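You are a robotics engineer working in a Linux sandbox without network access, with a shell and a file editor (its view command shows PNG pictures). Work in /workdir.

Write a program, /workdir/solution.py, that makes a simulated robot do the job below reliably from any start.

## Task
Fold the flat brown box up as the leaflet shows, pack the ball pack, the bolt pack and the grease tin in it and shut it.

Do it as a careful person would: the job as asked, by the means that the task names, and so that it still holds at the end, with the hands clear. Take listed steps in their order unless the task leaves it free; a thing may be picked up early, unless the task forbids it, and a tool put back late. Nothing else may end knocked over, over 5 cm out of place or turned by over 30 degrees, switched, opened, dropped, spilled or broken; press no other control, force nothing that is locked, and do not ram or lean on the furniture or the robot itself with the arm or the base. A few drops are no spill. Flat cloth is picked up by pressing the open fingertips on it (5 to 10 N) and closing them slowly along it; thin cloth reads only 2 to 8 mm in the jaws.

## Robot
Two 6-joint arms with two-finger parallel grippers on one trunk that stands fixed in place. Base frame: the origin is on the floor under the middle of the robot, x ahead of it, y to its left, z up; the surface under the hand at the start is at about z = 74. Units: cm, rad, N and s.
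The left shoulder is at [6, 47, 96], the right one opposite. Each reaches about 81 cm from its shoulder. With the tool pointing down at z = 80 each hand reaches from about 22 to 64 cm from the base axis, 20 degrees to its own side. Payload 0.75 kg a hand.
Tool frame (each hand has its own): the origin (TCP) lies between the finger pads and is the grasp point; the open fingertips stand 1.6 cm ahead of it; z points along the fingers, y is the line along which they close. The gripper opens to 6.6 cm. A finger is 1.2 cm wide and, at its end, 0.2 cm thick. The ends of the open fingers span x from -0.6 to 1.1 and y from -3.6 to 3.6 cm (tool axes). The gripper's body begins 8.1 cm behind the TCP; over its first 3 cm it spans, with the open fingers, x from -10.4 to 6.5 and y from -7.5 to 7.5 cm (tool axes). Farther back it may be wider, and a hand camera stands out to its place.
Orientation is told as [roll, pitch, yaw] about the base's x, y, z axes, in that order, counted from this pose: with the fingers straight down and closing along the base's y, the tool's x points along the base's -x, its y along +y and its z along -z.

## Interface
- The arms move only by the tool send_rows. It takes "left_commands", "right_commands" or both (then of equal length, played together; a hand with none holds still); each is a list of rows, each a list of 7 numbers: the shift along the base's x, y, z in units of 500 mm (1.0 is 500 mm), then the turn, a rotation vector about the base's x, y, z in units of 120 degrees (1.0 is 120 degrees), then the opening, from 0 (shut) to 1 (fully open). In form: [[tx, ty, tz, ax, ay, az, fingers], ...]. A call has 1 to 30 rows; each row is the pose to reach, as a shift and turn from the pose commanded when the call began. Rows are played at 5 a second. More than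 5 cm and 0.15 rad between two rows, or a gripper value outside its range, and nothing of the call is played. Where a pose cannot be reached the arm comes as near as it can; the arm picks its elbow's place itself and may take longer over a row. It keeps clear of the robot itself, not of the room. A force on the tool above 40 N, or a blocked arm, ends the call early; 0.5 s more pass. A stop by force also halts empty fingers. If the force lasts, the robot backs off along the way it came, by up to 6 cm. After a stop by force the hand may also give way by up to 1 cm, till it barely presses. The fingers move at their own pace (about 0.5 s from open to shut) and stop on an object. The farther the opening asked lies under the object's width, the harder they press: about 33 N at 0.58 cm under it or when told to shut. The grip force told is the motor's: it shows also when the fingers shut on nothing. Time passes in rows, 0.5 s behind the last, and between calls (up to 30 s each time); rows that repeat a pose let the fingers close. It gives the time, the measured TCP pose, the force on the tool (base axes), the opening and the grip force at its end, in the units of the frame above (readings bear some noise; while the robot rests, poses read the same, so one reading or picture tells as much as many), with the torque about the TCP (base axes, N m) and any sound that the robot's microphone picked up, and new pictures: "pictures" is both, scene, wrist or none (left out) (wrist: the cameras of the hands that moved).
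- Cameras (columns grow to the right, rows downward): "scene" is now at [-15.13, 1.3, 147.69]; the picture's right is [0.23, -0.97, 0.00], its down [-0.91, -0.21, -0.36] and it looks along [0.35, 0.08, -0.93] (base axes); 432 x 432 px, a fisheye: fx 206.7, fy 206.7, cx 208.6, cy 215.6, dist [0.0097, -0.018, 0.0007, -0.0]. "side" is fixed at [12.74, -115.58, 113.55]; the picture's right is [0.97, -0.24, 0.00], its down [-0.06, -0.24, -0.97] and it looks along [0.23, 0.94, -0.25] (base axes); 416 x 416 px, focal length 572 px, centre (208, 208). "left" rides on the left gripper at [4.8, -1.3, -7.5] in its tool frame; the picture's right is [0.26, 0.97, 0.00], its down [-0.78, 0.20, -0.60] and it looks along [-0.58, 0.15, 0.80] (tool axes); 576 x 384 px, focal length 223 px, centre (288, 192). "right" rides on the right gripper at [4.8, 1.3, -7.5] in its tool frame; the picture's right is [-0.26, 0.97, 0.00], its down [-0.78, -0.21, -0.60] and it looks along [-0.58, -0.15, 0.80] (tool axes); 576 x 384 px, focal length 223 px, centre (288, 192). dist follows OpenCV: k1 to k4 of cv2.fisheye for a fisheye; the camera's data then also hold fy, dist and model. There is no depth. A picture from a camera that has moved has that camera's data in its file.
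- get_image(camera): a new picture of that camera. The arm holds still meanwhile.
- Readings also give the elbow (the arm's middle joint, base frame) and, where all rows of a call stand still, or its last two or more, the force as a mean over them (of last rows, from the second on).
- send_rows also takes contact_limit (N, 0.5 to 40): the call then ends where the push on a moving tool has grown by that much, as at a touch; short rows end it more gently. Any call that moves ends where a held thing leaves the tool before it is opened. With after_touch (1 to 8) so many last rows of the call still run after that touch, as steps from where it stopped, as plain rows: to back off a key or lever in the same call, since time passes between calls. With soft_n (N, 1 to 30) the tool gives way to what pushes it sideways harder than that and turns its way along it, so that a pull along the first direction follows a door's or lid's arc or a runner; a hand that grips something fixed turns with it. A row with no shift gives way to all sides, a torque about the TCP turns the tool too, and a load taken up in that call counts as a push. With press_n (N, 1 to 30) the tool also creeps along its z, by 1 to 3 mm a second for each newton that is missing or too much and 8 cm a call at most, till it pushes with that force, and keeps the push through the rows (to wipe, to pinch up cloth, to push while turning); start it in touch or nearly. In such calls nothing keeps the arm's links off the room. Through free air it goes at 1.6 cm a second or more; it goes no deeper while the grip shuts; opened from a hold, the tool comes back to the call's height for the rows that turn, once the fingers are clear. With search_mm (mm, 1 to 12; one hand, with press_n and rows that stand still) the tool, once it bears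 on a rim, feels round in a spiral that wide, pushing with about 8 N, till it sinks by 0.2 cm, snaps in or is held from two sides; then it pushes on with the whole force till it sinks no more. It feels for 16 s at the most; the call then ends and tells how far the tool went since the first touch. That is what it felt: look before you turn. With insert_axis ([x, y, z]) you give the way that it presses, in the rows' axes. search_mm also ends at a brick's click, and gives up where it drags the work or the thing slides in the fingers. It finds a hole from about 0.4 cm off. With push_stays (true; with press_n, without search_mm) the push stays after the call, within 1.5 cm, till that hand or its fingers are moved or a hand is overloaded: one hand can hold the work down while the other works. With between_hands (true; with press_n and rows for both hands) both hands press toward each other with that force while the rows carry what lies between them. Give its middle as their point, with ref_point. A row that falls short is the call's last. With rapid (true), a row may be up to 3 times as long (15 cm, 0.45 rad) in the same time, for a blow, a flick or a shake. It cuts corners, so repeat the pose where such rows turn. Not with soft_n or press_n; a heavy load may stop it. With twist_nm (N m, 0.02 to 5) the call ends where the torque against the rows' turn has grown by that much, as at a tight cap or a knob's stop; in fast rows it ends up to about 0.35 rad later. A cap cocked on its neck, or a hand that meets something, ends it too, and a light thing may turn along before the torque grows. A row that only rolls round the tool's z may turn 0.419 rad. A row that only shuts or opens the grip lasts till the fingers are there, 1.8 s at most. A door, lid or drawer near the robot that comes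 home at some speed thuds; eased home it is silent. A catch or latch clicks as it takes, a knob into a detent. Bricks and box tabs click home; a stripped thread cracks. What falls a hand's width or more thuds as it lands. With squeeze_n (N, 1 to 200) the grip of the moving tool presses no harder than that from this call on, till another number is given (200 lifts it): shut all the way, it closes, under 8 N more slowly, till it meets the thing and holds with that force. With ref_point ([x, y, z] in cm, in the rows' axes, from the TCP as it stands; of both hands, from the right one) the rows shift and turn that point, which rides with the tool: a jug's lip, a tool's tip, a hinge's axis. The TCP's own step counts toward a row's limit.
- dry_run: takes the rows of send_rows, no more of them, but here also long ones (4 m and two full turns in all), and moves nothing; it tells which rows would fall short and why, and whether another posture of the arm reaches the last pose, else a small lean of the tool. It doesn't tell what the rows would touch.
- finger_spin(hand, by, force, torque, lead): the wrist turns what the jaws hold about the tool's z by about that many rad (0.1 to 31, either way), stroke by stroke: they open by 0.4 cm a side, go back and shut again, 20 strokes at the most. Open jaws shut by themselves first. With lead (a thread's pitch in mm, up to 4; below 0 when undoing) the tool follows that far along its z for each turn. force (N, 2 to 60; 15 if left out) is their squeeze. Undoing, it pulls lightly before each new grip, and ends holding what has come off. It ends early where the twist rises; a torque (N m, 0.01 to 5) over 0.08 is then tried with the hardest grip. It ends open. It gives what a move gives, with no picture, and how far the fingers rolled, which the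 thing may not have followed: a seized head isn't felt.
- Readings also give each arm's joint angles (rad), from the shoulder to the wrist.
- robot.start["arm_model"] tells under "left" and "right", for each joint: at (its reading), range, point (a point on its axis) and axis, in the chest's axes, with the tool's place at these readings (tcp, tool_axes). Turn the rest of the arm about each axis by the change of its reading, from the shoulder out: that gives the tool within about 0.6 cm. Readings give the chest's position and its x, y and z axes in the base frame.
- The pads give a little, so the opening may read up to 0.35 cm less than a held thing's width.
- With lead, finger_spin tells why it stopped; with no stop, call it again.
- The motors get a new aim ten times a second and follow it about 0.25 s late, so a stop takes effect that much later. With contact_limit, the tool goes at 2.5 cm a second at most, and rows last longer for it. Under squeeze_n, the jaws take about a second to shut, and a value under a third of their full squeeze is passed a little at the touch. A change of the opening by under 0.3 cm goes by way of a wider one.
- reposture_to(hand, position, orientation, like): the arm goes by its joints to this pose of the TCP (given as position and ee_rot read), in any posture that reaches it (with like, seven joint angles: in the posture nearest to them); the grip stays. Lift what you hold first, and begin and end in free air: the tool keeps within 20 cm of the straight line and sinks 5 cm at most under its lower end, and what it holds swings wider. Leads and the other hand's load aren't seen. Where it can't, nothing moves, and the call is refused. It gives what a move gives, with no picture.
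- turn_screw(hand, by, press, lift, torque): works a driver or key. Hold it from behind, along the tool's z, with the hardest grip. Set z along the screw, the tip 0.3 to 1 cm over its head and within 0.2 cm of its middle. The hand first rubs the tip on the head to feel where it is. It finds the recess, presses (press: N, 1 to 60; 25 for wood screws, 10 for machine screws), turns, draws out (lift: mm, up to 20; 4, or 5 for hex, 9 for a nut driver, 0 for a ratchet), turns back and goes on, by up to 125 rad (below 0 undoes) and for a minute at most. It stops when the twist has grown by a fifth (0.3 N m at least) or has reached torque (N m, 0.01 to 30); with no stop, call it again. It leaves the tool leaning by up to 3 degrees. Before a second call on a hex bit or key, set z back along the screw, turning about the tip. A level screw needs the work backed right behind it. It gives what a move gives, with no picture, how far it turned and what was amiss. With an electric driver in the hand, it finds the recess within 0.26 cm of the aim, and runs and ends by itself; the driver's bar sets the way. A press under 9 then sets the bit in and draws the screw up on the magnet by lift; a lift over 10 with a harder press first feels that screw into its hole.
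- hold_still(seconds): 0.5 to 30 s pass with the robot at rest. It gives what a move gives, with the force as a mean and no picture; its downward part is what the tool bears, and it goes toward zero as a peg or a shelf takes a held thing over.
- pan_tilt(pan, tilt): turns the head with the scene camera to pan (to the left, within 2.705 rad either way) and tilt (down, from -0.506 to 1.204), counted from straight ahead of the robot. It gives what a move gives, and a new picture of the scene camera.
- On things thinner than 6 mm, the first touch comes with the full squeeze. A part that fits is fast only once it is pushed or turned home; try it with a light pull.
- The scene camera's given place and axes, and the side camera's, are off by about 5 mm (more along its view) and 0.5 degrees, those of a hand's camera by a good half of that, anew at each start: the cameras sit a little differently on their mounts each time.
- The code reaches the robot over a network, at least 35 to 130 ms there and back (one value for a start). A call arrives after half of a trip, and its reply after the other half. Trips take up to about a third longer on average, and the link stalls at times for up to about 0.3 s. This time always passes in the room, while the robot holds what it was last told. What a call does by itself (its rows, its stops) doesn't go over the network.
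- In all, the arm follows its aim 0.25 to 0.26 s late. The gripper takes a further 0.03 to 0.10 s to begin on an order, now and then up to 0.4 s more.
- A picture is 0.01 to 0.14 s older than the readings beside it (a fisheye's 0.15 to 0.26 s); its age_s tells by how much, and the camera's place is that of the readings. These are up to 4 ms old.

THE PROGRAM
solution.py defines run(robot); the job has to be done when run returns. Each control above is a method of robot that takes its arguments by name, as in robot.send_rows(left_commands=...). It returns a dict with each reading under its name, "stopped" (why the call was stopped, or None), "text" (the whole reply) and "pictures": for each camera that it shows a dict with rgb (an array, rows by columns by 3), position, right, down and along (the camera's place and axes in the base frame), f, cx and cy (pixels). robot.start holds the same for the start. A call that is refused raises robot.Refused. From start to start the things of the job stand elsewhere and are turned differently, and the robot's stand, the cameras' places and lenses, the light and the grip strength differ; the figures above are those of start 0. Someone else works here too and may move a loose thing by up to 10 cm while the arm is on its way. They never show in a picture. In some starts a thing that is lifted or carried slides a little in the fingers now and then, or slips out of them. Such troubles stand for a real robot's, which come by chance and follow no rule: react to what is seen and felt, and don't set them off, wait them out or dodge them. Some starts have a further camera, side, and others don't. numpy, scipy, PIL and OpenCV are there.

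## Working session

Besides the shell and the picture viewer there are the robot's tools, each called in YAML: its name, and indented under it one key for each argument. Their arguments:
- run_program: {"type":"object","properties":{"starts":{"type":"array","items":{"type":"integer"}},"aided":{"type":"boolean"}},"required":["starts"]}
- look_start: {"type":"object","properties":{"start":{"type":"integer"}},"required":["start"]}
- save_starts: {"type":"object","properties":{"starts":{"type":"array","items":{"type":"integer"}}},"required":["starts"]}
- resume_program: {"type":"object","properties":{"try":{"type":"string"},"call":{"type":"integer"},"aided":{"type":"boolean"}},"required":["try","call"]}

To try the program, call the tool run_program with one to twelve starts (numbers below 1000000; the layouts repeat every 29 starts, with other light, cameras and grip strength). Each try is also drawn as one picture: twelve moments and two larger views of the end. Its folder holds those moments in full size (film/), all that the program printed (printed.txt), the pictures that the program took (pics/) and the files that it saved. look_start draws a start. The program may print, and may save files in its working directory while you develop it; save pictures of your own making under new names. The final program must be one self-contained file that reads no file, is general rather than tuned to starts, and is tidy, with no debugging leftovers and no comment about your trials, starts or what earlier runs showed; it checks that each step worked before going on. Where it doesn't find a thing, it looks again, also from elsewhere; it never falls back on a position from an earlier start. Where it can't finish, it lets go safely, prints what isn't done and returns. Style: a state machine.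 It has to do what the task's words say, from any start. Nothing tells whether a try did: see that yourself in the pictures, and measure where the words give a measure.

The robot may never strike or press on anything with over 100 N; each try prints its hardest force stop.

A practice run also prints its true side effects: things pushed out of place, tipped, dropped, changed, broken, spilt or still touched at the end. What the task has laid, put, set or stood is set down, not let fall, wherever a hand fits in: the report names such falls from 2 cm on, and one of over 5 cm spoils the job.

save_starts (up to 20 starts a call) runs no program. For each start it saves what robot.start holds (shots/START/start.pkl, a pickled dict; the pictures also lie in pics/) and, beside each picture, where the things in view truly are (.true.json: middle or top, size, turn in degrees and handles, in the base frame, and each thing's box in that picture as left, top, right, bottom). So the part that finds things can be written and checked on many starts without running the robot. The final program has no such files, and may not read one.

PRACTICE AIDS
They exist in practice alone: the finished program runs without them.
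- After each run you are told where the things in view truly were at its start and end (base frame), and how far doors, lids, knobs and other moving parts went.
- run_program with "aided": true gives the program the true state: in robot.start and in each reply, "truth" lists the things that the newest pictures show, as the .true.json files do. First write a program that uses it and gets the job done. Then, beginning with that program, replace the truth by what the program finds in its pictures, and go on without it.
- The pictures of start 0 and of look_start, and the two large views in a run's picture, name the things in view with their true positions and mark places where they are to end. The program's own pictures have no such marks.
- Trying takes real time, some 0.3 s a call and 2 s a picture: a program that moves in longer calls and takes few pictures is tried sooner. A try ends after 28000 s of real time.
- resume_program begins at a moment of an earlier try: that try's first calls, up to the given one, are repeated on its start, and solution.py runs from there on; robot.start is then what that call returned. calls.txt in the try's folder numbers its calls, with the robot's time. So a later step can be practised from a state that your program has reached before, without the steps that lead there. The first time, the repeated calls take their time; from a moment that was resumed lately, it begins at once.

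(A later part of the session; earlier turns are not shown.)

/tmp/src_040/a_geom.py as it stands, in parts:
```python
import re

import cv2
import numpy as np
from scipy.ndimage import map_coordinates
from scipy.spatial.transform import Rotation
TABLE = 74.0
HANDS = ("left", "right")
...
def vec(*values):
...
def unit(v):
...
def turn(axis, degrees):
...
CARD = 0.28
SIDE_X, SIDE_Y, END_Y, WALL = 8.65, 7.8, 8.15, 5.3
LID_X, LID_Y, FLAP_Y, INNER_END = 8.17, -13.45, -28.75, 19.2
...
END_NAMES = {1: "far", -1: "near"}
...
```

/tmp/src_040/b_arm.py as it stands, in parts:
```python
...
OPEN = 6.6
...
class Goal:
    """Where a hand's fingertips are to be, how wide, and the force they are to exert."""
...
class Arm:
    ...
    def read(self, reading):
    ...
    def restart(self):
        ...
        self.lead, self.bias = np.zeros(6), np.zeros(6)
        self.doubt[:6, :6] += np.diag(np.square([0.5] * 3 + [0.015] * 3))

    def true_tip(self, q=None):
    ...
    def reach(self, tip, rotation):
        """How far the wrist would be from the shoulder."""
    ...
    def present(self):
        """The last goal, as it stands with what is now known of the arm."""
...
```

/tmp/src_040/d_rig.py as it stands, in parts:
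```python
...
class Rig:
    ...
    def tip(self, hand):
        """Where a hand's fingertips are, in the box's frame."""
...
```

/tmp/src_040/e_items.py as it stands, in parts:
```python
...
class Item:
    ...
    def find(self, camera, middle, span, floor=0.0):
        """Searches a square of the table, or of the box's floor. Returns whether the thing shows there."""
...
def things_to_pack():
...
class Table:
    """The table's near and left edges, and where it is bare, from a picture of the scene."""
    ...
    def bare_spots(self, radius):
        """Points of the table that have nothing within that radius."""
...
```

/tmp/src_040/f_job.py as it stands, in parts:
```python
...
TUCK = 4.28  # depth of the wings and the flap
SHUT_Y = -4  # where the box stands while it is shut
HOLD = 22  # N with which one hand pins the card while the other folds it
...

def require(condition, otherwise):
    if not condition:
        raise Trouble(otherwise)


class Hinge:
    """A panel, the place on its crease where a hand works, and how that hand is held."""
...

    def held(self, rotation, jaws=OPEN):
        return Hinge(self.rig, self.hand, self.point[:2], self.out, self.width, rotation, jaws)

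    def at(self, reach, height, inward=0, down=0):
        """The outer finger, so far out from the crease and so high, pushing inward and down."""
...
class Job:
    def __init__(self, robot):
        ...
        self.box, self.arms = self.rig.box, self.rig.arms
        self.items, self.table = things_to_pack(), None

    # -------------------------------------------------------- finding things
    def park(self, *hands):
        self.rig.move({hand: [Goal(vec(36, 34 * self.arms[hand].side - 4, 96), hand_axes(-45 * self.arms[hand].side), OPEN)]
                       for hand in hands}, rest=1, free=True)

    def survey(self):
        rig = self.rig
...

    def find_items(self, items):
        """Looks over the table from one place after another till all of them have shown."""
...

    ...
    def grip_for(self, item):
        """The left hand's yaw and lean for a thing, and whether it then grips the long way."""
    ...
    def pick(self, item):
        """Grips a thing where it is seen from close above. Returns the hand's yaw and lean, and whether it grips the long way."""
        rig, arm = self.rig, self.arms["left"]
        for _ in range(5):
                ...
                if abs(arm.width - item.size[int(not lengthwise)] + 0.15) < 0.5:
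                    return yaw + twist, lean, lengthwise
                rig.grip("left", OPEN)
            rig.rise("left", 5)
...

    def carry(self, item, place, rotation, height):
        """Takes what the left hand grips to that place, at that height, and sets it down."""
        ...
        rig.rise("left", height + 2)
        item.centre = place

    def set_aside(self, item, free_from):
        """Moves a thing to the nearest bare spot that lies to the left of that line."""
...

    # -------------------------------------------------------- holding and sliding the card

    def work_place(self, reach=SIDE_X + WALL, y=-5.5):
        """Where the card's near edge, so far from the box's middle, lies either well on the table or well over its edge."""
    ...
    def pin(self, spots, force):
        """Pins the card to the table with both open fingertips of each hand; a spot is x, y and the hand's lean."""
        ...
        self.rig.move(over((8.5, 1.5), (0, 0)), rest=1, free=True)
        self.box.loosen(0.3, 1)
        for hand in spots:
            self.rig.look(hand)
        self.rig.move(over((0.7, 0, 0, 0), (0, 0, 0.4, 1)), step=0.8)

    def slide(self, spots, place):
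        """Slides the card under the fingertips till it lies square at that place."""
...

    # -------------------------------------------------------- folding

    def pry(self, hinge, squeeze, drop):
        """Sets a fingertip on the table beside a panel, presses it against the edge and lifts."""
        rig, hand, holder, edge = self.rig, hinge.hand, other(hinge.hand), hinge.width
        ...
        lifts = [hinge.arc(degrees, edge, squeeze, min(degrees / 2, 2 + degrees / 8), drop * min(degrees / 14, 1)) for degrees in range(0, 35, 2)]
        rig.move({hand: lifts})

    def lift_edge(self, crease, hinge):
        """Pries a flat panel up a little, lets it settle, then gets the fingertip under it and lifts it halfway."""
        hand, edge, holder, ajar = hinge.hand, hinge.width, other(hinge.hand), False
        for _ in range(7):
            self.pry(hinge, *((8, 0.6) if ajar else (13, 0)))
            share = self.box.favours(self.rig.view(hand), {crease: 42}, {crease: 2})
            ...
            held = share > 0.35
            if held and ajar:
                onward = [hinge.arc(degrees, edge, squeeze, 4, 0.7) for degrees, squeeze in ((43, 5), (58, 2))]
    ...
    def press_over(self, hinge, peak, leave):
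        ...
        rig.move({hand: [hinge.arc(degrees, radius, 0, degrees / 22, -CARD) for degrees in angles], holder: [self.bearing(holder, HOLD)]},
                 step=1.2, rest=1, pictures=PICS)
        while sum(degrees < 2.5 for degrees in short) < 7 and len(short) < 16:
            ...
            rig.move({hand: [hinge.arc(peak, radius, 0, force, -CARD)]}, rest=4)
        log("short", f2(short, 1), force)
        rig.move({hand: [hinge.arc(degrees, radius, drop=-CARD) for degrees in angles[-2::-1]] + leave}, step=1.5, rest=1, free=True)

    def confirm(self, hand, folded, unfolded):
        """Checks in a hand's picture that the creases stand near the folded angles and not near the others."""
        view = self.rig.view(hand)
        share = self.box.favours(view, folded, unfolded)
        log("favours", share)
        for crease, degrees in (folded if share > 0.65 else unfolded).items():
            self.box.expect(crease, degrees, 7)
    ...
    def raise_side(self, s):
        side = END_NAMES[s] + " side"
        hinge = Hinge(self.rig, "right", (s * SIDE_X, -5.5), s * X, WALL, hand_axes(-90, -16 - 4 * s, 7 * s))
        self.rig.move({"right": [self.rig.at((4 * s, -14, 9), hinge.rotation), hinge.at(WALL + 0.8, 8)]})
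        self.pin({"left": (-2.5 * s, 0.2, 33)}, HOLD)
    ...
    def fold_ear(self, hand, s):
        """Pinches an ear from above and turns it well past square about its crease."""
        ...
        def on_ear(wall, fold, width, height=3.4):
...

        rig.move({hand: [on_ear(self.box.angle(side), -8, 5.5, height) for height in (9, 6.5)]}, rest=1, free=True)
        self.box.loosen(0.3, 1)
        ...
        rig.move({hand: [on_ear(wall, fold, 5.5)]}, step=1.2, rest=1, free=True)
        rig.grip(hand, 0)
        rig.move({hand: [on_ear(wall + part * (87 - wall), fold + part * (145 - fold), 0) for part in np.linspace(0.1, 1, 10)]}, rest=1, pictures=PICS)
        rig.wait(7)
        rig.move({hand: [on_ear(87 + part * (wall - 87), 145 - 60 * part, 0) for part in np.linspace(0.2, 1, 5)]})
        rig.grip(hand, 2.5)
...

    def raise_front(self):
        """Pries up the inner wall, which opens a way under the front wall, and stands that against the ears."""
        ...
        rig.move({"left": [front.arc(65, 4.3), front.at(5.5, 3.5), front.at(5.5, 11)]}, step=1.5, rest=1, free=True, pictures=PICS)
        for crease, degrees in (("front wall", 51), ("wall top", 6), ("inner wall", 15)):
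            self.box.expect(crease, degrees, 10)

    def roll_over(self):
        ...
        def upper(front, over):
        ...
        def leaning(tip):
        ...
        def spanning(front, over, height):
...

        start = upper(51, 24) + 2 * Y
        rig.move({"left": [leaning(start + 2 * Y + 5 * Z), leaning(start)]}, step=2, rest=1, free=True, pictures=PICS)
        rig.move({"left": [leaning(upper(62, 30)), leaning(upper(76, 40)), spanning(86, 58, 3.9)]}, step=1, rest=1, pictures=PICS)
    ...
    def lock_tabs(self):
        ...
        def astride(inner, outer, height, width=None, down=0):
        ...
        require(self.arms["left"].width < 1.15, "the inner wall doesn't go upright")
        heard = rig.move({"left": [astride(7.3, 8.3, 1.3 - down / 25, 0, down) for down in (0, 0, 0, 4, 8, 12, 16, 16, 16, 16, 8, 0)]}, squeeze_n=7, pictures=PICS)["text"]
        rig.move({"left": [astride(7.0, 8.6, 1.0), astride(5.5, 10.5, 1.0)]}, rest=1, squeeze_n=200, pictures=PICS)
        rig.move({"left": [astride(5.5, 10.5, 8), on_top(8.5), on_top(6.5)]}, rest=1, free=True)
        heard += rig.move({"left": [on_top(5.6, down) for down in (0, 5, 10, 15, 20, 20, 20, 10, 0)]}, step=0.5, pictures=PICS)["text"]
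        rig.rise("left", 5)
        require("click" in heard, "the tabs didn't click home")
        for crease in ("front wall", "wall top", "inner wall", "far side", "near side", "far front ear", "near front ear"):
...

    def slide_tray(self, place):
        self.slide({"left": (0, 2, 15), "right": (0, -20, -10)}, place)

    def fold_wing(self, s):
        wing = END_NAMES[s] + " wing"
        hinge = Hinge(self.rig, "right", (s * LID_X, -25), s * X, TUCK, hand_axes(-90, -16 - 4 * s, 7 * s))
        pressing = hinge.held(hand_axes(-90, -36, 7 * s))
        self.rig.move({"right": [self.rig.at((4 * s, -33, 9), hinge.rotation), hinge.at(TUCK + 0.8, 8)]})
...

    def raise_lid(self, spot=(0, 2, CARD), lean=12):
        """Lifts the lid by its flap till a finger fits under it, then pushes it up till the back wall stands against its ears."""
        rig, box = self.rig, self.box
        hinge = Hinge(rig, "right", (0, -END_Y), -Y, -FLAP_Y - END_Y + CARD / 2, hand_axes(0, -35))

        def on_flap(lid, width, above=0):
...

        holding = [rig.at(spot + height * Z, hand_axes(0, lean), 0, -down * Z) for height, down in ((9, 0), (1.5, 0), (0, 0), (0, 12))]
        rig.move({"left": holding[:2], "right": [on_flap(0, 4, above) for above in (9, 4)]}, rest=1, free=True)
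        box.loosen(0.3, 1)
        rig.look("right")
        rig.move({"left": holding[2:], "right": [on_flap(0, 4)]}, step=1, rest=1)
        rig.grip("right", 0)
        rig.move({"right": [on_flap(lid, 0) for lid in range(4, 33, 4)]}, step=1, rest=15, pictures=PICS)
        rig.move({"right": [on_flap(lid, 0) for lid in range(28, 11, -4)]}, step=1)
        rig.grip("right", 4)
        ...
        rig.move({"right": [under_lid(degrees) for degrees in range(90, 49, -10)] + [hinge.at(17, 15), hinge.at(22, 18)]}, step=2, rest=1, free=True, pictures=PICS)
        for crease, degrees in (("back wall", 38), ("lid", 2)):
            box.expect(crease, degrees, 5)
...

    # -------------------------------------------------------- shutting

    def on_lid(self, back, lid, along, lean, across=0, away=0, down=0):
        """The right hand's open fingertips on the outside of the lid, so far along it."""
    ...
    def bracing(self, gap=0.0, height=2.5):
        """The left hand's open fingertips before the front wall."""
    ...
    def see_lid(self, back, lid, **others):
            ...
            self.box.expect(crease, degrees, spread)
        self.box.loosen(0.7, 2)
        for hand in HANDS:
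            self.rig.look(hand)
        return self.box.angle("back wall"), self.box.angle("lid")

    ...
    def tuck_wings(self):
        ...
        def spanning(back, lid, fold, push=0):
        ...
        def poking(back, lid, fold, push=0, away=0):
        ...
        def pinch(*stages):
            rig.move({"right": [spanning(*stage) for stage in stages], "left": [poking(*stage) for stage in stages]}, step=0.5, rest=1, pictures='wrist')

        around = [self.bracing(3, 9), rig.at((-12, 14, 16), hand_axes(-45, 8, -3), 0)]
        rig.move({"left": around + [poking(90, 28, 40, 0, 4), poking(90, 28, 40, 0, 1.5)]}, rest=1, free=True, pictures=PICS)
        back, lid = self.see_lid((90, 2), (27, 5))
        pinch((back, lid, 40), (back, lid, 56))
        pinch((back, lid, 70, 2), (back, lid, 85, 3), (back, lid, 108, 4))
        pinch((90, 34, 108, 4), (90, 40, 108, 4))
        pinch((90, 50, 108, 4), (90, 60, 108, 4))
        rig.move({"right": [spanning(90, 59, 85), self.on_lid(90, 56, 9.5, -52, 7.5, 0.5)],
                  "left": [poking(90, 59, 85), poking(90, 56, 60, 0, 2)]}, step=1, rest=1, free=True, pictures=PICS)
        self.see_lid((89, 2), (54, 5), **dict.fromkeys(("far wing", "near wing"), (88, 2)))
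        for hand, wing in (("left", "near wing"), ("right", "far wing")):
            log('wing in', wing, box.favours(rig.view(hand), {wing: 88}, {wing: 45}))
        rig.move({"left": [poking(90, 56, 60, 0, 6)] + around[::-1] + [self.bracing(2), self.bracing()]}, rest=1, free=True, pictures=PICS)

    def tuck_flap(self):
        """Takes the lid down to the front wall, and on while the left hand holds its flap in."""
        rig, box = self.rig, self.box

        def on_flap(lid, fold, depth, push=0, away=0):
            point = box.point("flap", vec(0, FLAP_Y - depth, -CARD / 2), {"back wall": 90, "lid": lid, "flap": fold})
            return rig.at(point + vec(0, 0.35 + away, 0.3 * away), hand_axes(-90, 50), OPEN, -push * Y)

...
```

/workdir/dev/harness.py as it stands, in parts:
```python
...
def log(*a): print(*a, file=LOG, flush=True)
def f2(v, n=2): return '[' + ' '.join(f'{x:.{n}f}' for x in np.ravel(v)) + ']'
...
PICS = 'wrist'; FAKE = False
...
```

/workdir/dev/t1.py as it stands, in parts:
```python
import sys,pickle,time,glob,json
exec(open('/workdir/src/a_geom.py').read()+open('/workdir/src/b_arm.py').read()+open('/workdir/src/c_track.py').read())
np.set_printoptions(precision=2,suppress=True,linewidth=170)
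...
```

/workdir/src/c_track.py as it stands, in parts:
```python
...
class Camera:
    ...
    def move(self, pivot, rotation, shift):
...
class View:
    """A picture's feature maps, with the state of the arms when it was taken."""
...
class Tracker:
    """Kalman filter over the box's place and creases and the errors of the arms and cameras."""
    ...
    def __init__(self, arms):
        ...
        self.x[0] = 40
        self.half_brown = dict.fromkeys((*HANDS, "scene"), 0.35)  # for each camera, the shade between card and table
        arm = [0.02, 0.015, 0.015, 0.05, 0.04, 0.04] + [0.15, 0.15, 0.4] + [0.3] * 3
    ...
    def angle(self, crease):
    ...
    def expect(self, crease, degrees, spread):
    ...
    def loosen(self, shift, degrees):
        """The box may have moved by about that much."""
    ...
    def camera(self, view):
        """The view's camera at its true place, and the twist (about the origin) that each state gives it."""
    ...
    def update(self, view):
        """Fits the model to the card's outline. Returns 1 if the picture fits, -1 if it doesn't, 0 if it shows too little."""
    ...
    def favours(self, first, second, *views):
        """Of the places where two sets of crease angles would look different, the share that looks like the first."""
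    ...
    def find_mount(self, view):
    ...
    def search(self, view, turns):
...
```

```bash
cd /workdir && python3 - <<'E'
import re
p='src/c_track.py'; s=open(p).read(); s=s.replace('"scene"), 0.35)','"scene"), 0.3)'); open(p,'w').write(s)
p='src/a_geom.py'; s=open(p).read()
s=s.replace("import re\n","import re\nfrom collections import Counter\nfrom contextlib import suppress\nfrom functools import partial\n",1); open(p,'w').write(s)
p='src/b_arm.py'; s=open(p).read()
s=s.replace('''        self.doubt[:6, :6] += np.diag(np.square([0.5] * 3 + [0.015] * 3))
''','''        self.distrust(0.5)

    def distrust(self, shift):
        """The command may be off by about that much."""
        self.doubt[:6, :6] += np.diag(np.square([shift] * 3 + [0.03 * shift] * 3))
''')
open(p,'w').write(s)

p='src/f_job.py'; s=open(p).read()
s=s.replace(", pictures=PICS","").replace(", pictures='wrist'","")
s=s.replace('''def require(condition, otherwise):
    if not condition:
        raise Trouble(otherwise)


''','')
def sub(a,b,n=1):
    global s
    assert s.count(a)>=1,a
    s=s.replace(a,b) if n==0 else s.replace(a,b,n)
def between(a,b,new):
    global s
    i=s.index(a); k=s.index(b,i); s=s[:i]+new+s[k:]
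sub("def held(self, rotation, jaws=OPEN):","def with_hand(self, rotation, jaws=OPEN):"); sub("hinge.held(","hinge.with_hand(",0)
sub('''        self.items, self.table = things_to_pack(), None
''','''        self.items, self.table, self.carried = things_to_pack(), None, None
''')
between("    def survey(self):","    def find_items",'''    def search(self, turns):
        """Searches for the box with the head's camera, from one direction after another."""
        self.park(*HANDS)
        for pan, tilt in ((-0.1, 1.0), (-0.4, 0.8), (0.2, 1.2)):
            scene = View("scene", self.robot.pan_tilt(pan=pan, tilt=tilt)["pictures"]["scene"], self.arms)
            if self.box.search(scene, turns) > 0.4:
                self.box.update(scene)
                return scene
        raise Trouble("the box doesn't show")

    def survey(self):
        """Finds the flat box and the table's edges, and learns how the hands' cameras sit."""
        rig, scene, unknown = self.rig, self.search(np.arange(-180, 180, 4)), set(HANDS)
        for n, (left, right) in enumerate((((-2, 17, 16), (0, -16, 16)), ((-3, 11, 8), (5, -12, 8)))):
            rig.move({"left": [rig.at(left, hand_axes(-90 * n, 10 + 15 * n))], "right": [rig.at(right, hand_axes(-90 * n, -15 * n))]},
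                     rest=1, free=True)
            for hand in HANDS:
                view = rig.view(hand)
                if hand in unknown and self.box.find_mount(view):
                    unknown.remove(hand)
                require(self.box.update(view) >= 0, "the box isn't where it was")
        self.table = Table(self.box.camera(scene)[0])

    def find_again(self):
        rig = self.rig
        self.search(np.arange(-40, 41, 4))
        height = 23 if self.box.angle("back wall") > 20 else 15
        rig.move({"left": [rig.at((-2, 17, 15), hand_axes(0, 20))], "right": [rig.at((0, -18, height), hand_axes(0, -20))]}, rest=1, free=True)
        rig.look(*HANDS)

    def let_go(self):
        """Puts back what is being carried, and draws both hands out and up."""
        if self.carried and self.arms["left"].width > 2.5:
            with suppress(Trouble):
                self.carry(self.carried, self.carried.centre, self.arms["left"].present().rotation, OVER_WALL)
        self.carried = None
        for hand, arm in self.arms.items():
            start, width = arm.present(), min(arm.width + 2, OPEN)
            drawn = start.tip - 3 * start.rotation[:, 2] + Z
            clear = vec(drawn[0] - 2, drawn[1] + 4 * arm.side, max(drawn[2], TABLE + 16))
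            arm.distrust(1.5)
            for path in ([(start.tip, start.width)] * 2 + [(start.tip, width)] * 3, [(drawn, width)], [(clear, width)]):
                with suppress(Trouble):
                    self.rig.move({hand: [Goal(tip, start.rotation, jaws) for tip, jaws in path]}, rest=1, free=len(path) == 1, squeeze_n=200)

''')
sub('''                    return yaw + twist, lean, lengthwise
''','''                    self.carried = item
                    return lean, lengthwise
''')
sub("Returns the hand's yaw and lean, and whether it grips the long way.\"\"\"\n        rig, arm","Returns the hand's lean, and whether it grips the long way.\"\"\"\n        rig, arm")
sub("        item.centre = place\n","        item.centre, self.carried = place, None\n")
between("    def set_aside(","    # -------------------------------------------------------- holding",'''    def set_aside(self, item):
        """Moves a thing to the nearest bare spot that is clear of the card and easy to reach."""
        spots = self.table.bare_spots(4.2)
        require(len(spots), "the table has no bare spot")
        lean, lengthwise = self.pick(item)
        gaps = np.min([np.linalg.norm(spots - near.centre, axis=1) for near in self.items if near is not item], 0)
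        faults = np.maximum([INNER_END + 8 - spots[:, 1], 8.5 - gaps, spots[:, 0] - 54], 0).sum(0)
        best = (np.linalg.norm(spots - item.centre, axis=1) + 20 * faults).argmin()
        self.carry(item, spots[best], item_axes(0 if lengthwise else -90, lean), 3.5)
        item.yaw = 90.0

    def make_room(self):
        for _ in range(4):
            self.find_items(self.items)
            in_way = [item for item in self.items if item.centre[1] < INNER_END + 6.5 and item.centre[0] < self.work_place()[0] + 19]
            if not in_way:
                return
            for item in sorted(in_way, key=lambda item: -item.centre[1]):
                self.set_aside(item)
        raise Trouble("the things to pack are still in the way")

    def is_packed(self, item):
        return (np.abs((item.centre - self.box.origin) @ self.box.axes) < (SIDE_X - 1, END_Y - 1, 1)).all()

    def pack(self, item):
        for _ in range(4):
            self.find_items([item])
            if self.is_packed(item):
                return
            _, lean, lengthwise = self.grip_for(item)
            if lengthwise or lean > 15:
                self.set_aside(item)
                continue
            self.rig.look("left")
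            lean, lengthwise = self.pick(item)
            place = self.box.origin + self.box.axes @ item.berth
            if lengthwise or lean > 20:
                place = item.centre
            self.carry(item, place, self.box.axes @ item_axes(-90 * (not lengthwise), lean), OVER_WALL)
            if item.find(self.box.camera(self.rig.view("left"))[0], place, 6, CARD) and self.is_packed(item):
                return
        raise Trouble(f"the {item.name} isn't in the box")

''')
sub('''        self.box.loosen(0.3, 1)
        for hand in spots:
            self.rig.look(hand)
''','''        self.rig.look(*spots)
''')
between("    def slide(","    # -------------------------------------------------------- folding",'''    def slide(self, left, place):
        """Slides the card under both hands' fingertips till it lies square at that place; the left hand presses at that spot."""
        rig = self.rig
        for slack in (1.4, 1, 1, 1.4, 2):
            offset, yaw = place - self.box.origin, np.degrees(self.box.x[2])
            if (np.abs([*offset[:2], yaw]) < slack * vec(0.7, 1.3, 3)).all():
                return
            self.pin({"left": left, "right": (0, -20, -10)}, 8)
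            origin, paths = self.box.origin, {}
            for hand, arm in self.arms.items():
                start, turns = arm.present(), [turn(Z, -k / 4 * yaw) for k in range(5)]
                tips = [origin + k / 4 * offset + rotation @ (start.tip - origin) for k, rotation in enumerate(turns)]
                drag = start.push + 2.5 * unit(tips[-1] - tips[0])
                paths[hand] = [Goal(tip, rotation @ start.rotation, OPEN, drag) for tip, rotation in zip(tips, turns)]
            rig.move(paths, step=1.2, rest=1)
            self.box.x[Tracker.PLACE] = *place[:2], 0
            rig.rise(*HANDS, 8)
            rig.look(*HANDS, "scene", shift=1.2, degrees=4)
        raise Trouble("the box doesn't slide into place")

''')
sub('''        self.box.loosen(0.3, 1)
        rig.look(hand)
''','''        rig.look(hand)
''',0)
sub('''        rig.move({hand: lifts})
''','''        rig.move({hand: lifts})
        arm = self.arms[hand]
        return np.linalg.norm(arm.true_tip()[0] - arm.goal.tip) < 1
''')
sub('''presses it against the edge and lifts."""''','''presses it against the edge and lifts. Returns whether the edge stayed on the tip."""''')
between("            self.pry(hinge, *((8","            if held and ajar",'''            felt = self.pry(hinge, *((8, 0.6) if ajar else (13, 0)))
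            held = felt or self.box.favours({crease: 42}, {crease: 2}, self.rig.view(hand)) > 0.45
''')
sub('''        log("short", f2(short, 1), force)
''','')
sub('''        share = self.box.favours(view, folded, unfolded)
        log("favours", share)
''','''        share = self.box.favours(folded, unfolded, view)
''')
sub('''        side = END_NAMES[s] + " side"
        hinge = Hinge(self.rig, "right", (s * SIDE_X''','''        side = END_NAMES[s] + " side"
        self.slide(ON_FRONT_WALL, self.work_place())
        hinge = Hinge(self.rig, "right", (s * SIDE_X''')
sub('''        rig.move({hand: [on_ear(self.box.angle(side), -8''','''        if self.box.angle(ear) > 75:
            return
        rig.move({hand: [on_ear(self.box.angle(side), -8''')
sub('''        rig.grip(hand, 0)
        rig.move({hand: [on_ear(wall + part''','''        rig.grip(hand, 0)
        require(self.arms[hand].width > 0.1, f"the {ear} wasn't caught")
        rig.move({hand: [on_ear(wall + part''')
sub('''        rig.wait(7)
''','''        self.box.expect(ear, 40, 20)
        rig.wait(7)
        require(self.arms[hand].width > 0.1, f"the {ear} slipped")
''')
sub('''    def raise_front(self):''','''    def fold_back_ears(self):
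        self.pin({"left": (0, 16, 25)}, 12)
        for s in (-1, 1):
            self.fold_ear("right", s)
        self.rig.rise("left", 8)
        self.rig.move({"right": [self.rig.at((0, -20, 10), hand_axes(-90, -10))]})

    def fold_front_ears(self):
        self.slide(ON_FRONT_WALL, vec(37.5, 1, TABLE))
        self.pin({"right": (0, -16, -10)}, 12)
        for s in (1, -1):
            self.fold_ear("left", s)
        self.rig.look("left")
        self.rig.rise("right", 9)

    def raise_front(self):''')
sub('''        for crease, degrees in (("front wall", 51), ("wall top", 6), ("inner wall", 15)):
            self.box.expect(crease, degrees, 10)
''','''        self.confirm("left", {"front wall": 51, "wall top": 6, "inner wall": 15}, {"front wall": 3, "wall top": 6, "inner wall": 15})
''')
sub('''        start = upper(51, 24) + 2 * Y
''','''        if not self.arms["right"].goal.push.any():
            self.pin({"right": (0, -3.3, -15)}, HOLD)
        start = upper(51, 24) + 2 * Y
''')
sub('''        rig.move({"left": [leaning(upper(62, 30)), leaning(upper(76, 40)), spanning(86, 58, 3.9)]}, step=1, rest=1)
''','''        rig.move({"left": [leaning(upper(62, 30)), leaning(upper(76, 40)), spanning(86, 58, 3.9)]}, step=1, rest=1)
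        for crease in ("front wall", "wall top", "inner wall"):
            box.expect(crease, 58, 10)
''')
sub('heard = rig.move({"left": [astride(7.3','rig.move({"left": [astride(7.3'); sub('squeeze_n=7)["text"]','squeeze_n=7)')
sub('heard += rig.move','rig.move'); sub('step=0.5)["text"]','step=0.5)'); sub('require("click" in heard,','require(rig.clicks,')
between("\n    def slide_tray","    def fold_wing",'''        rig.look("left", shift=0.6, degrees=2)

''')
sub('''        wing = END_NAMES[s] + " wing"
        hinge = Hinge(self.rig, "right", (s * LID_X''','''        wing = END_NAMES[s] + " wing"
        self.slide(ON_FLOOR, self.work_place(LID_X + TUCK, 11))
        hinge = Hinge(self.rig, "right", (s * LID_X''')
sub("def raise_lid(self, spot=(0, 2, CARD), lean=12):","def raise_lid(self):")
sub('''        hinge = Hinge(rig, "right", (0, -END_Y), -Y''','''        self.slide(ON_FLOOR, vec(37.5, 5, TABLE))
        hinge = Hinge(rig, "right", (0, -END_Y), -Y''')
sub("rig.at(spot + height * Z, hand_axes(0, lean), 0, -down * Z)","rig.at((0, 2, CARD + height), hand_axes(0, 12), 0, -down * Z)")
sub('''        box.loosen(0.3, 1)
        rig.look("right")
''','''        rig.look("right")
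''')
sub('''        rig.grip("right", 0)
''','''        rig.grip("right", 0)
        require(self.arms["right"].width > 0.1, "the flap wasn't caught")
''')
between('''        for crease, degrees in (("back wall", 38)''',"    # -------------------------------------------------------- shutting",'''        self.confirm("right", {"back wall": 39, "lid": 2}, {"back wall": 4, "lid": 0})
        rig.rise("left", 10)

''')
sub('''        self.box.loosen(0.7, 2)
        for hand in HANDS:
            self.rig.look(hand)
''','''        self.rig.look(*HANDS, shift=0.7, degrees=2)
''')
between('''        around = [self.bracing(3, 9)''',"    def tuck_flap",'''        around = [self.bracing(3, 9), rig.at((-12, 14, 16), hand_axes(-45, 8, -3), 0)]
        for _ in range(3):
            lid = box.angle("lid")
            rig.move({"left": around + [poking(90, lid, 40, 0, away) for away in (4, 1.5)]}, rest=1, free=True)
            back, lid = self.see_lid((90, 2), (lid, 5))
            pinch((back, lid, 40), (back, lid, 56), (back, lid, 70, 2), (back, min(lid, 30), 85, 3), (back, min(lid, 30), 108, 4))
            pinch(*[(90, lid, 108, 4) for lid in (34, 40, 50, 60)])
            rig.move({"right": [spanning(90, 59, 85), self.on_lid(90, 56, 9.5, -52, 7.5, 0.5)],
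                      "left": [poking(90, 59, 85), poking(90, 56, 60, 0, 2)]}, step=1, rest=1, free=True)
            lid = self.see_lid((89, 2), (54, 5), **dict.fromkeys(WINGS, (88, 2)))[1]
            views = [rig.view("right")]
            rig.move({"left": [poking(90, 56, 60, 0, 6)] + around[::-1] + [self.bracing(2), self.bracing()]}, rest=1, free=True)
            views += [rig.view("left"), rig.view("scene")]
            outside = [wing for wing in WINGS if box.favours({wing: 88}, {wing: 45}, *views) < 0.5]
            if not outside:
                return
            for wing in outside:
                box.expect(wing, 50, 10)
        raise Trouble("the wings don't go inside the side walls")

''')
sub('''step=0.5, rest=2)
        rig.move({"left": [on_flap(80, 90''','''step=0.5, rest=2)
        require(rig.tip("right")[2] < WALL + 3.2, "the flap doesn't go inside the front wall")
        box.expect("lid", 82, 3)
        rig.move({"left": [on_flap(80, 90''')
s+='''        share = self.box.favours({"lid": 91}, {"lid": 72}, rig.view("left"), rig.view("right"))
        require(share > 0.65, "the lid doesn't stay shut")
'''
sub("SHUT_Y = -4 ",'''WINGS = ("far wing", "near wing")
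ON_FRONT_WALL, ON_FLOOR = (0, 10.5, 25), (0, 2, 15)  # where the left hand presses to slide the card, and its lean
OVER_WALL = 7.3  # how high things are carried into the box
SHUT_Y = -4 ''')
open(p,'w').write(s)
open('src/g_run.py','w').write('''# ---------------------------------------------------------------- the state machine

TRIES = 4


def states_of(job):
    """The states in their order, each with its action and the state to go back to when it fails."""
    actions = {
        "find the box": job.survey,
        "clear the way": job.make_room,
        "fold up the far side": partial(job.raise_side, 1),
        "fold up the near side": partial(job.raise_side, -1),
        "fold in the back ears": job.fold_back_ears,
        "clear the way again": job.make_room,
        "fold in the front ears": job.fold_front_ears,
        "fold up the front wall": job.raise_front,
        "roll the front wall over the ears": job.roll_over,
        "lock its tabs": job.lock_tabs,
        "fold the far wing": partial(job.fold_wing, 1),
        "fold the near wing": partial(job.fold_wing, -1),
        "fold the flap": job.fold_flap,
        "raise the lid": job.raise_lid,
        **{f"pack the {item.name}": partial(job.pack, item) for item in job.items},
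        "tip the lid over": job.tip_lid,
        "tuck in the wings": job.tuck_wings,
        "tuck in the flap": job.tuck_flap,
        "press the lid shut": job.press_shut,
        "take the hands away": partial(job.park, *HANDS),
    }
    back_to = {"lock its tabs": "roll the front wall over the ears", "tuck in the wings": "tip the lid over",
               "press the lid shut": "tuck in the flap"}
    return {state: (action, back_to.get(state, state)) for state, action in actions.items()}


def run(robot):
    job = Job(robot)
    states, failures = states_of(job), Counter()
    order = [*states, "done"]
    state, lost = order[0], False
    while state != "done":
        action, fallback = states[state]
        try:
            if lost and state != order[0]:
                job.find_again()
            action()
            state, lost = order[order.index(state) + 1], False
        except (Trouble, robot.Refused) as trouble:
            print(f"Trouble in '{state}': {trouble}")
            failures[state] += 1
            with suppress(robot.Refused):
                job.let_go()
            if failures[state] == TRIES:
                print("Not done:", ", ".join(order[order.index(state):-2]))
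                return
            state, lost = fallback, True
    print("The box is folded, packed and shut.")
''')
E
cat dev/mk.py
```

```text
import sys,glob,pickle,base64
# mk.py exp.py [run call]   builds the dev solution.py ;  mk.py final  builds the real one
src=''.join(open(f).read() for f in sorted(glob.glob('/workdir/src/*.py')))
if sys.argv[1]=='final':
    open('/workdir/solution.py','w').write(src); sys.exit()
blob=None
if len(sys.argv)>2:
    d=glob.glob(f'/workdir/runs/{sys.argv[2]}*')[0]; f=open(d+'/states.pkl','rb'); have=[]
    try:
        while True:
            s=pickle.load(f); have.append(s['n'])
            if s['n']==int(sys.argv[3]): blob=base64.b64encode(pickle.dumps(s)).decode()
    except EOFError: pass
    assert blob, have
    print('resume',d.replace('/workdir/',''),sys.argv[3])
out=src+'\n'+open('/workdir/dev/harness.py').read()+f'\nSAVED={blob!r}\n'+open(sys.argv[1]).read()
compile(out,'solution.py','exec')
open('/workdir/solution.py','w').write(out)
```

```bash
cd /workdir && wc -l src/*.py dev/*.py dev/*.sh
```

```text
   147 src/a_geom.py
   145 src/b_arm.py
   315 src/c_track.py
   106 src/d_rig.py
    81 src/e_items.py
   569 src/f_job.py
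    56 src/g_run.py
    96 dev/base.py
    32 dev/box.py
    34 dev/clear.py
    21 dev/e1.py
    13 dev/e10.py
    15 dev/e11.py
    23 dev/e12.py
     4 dev/e13.py
    11 dev/e14.py
    16 dev/e15.py
    10 dev/e16.py
     5 dev/e17.py
    11 dev/e18.py
    36 dev/e19.py
    14 dev/e2.py
     6 dev/e20.py
    16 dev/e3.py
    16 dev/e4.py
    20 dev/e5.py
    16 dev/e6.py
    25 dev/e7.py
    18 dev/e8.py
    19 dev/e9.py
    76 dev/fake.py
    60 dev/flatfit.py
   114 dev/harness.py
    36 dev/hid.py
    10 dev/items_sheet.py
    29 dev/kin.py
    17 dev/lagfit.py
    18 dev/mk.py
    42 dev/ov.py
    13 dev/t1.py
    13 dev/t2.py
     3 dev/lg.sh
     3 dev/lt.sh
  2330 total
```

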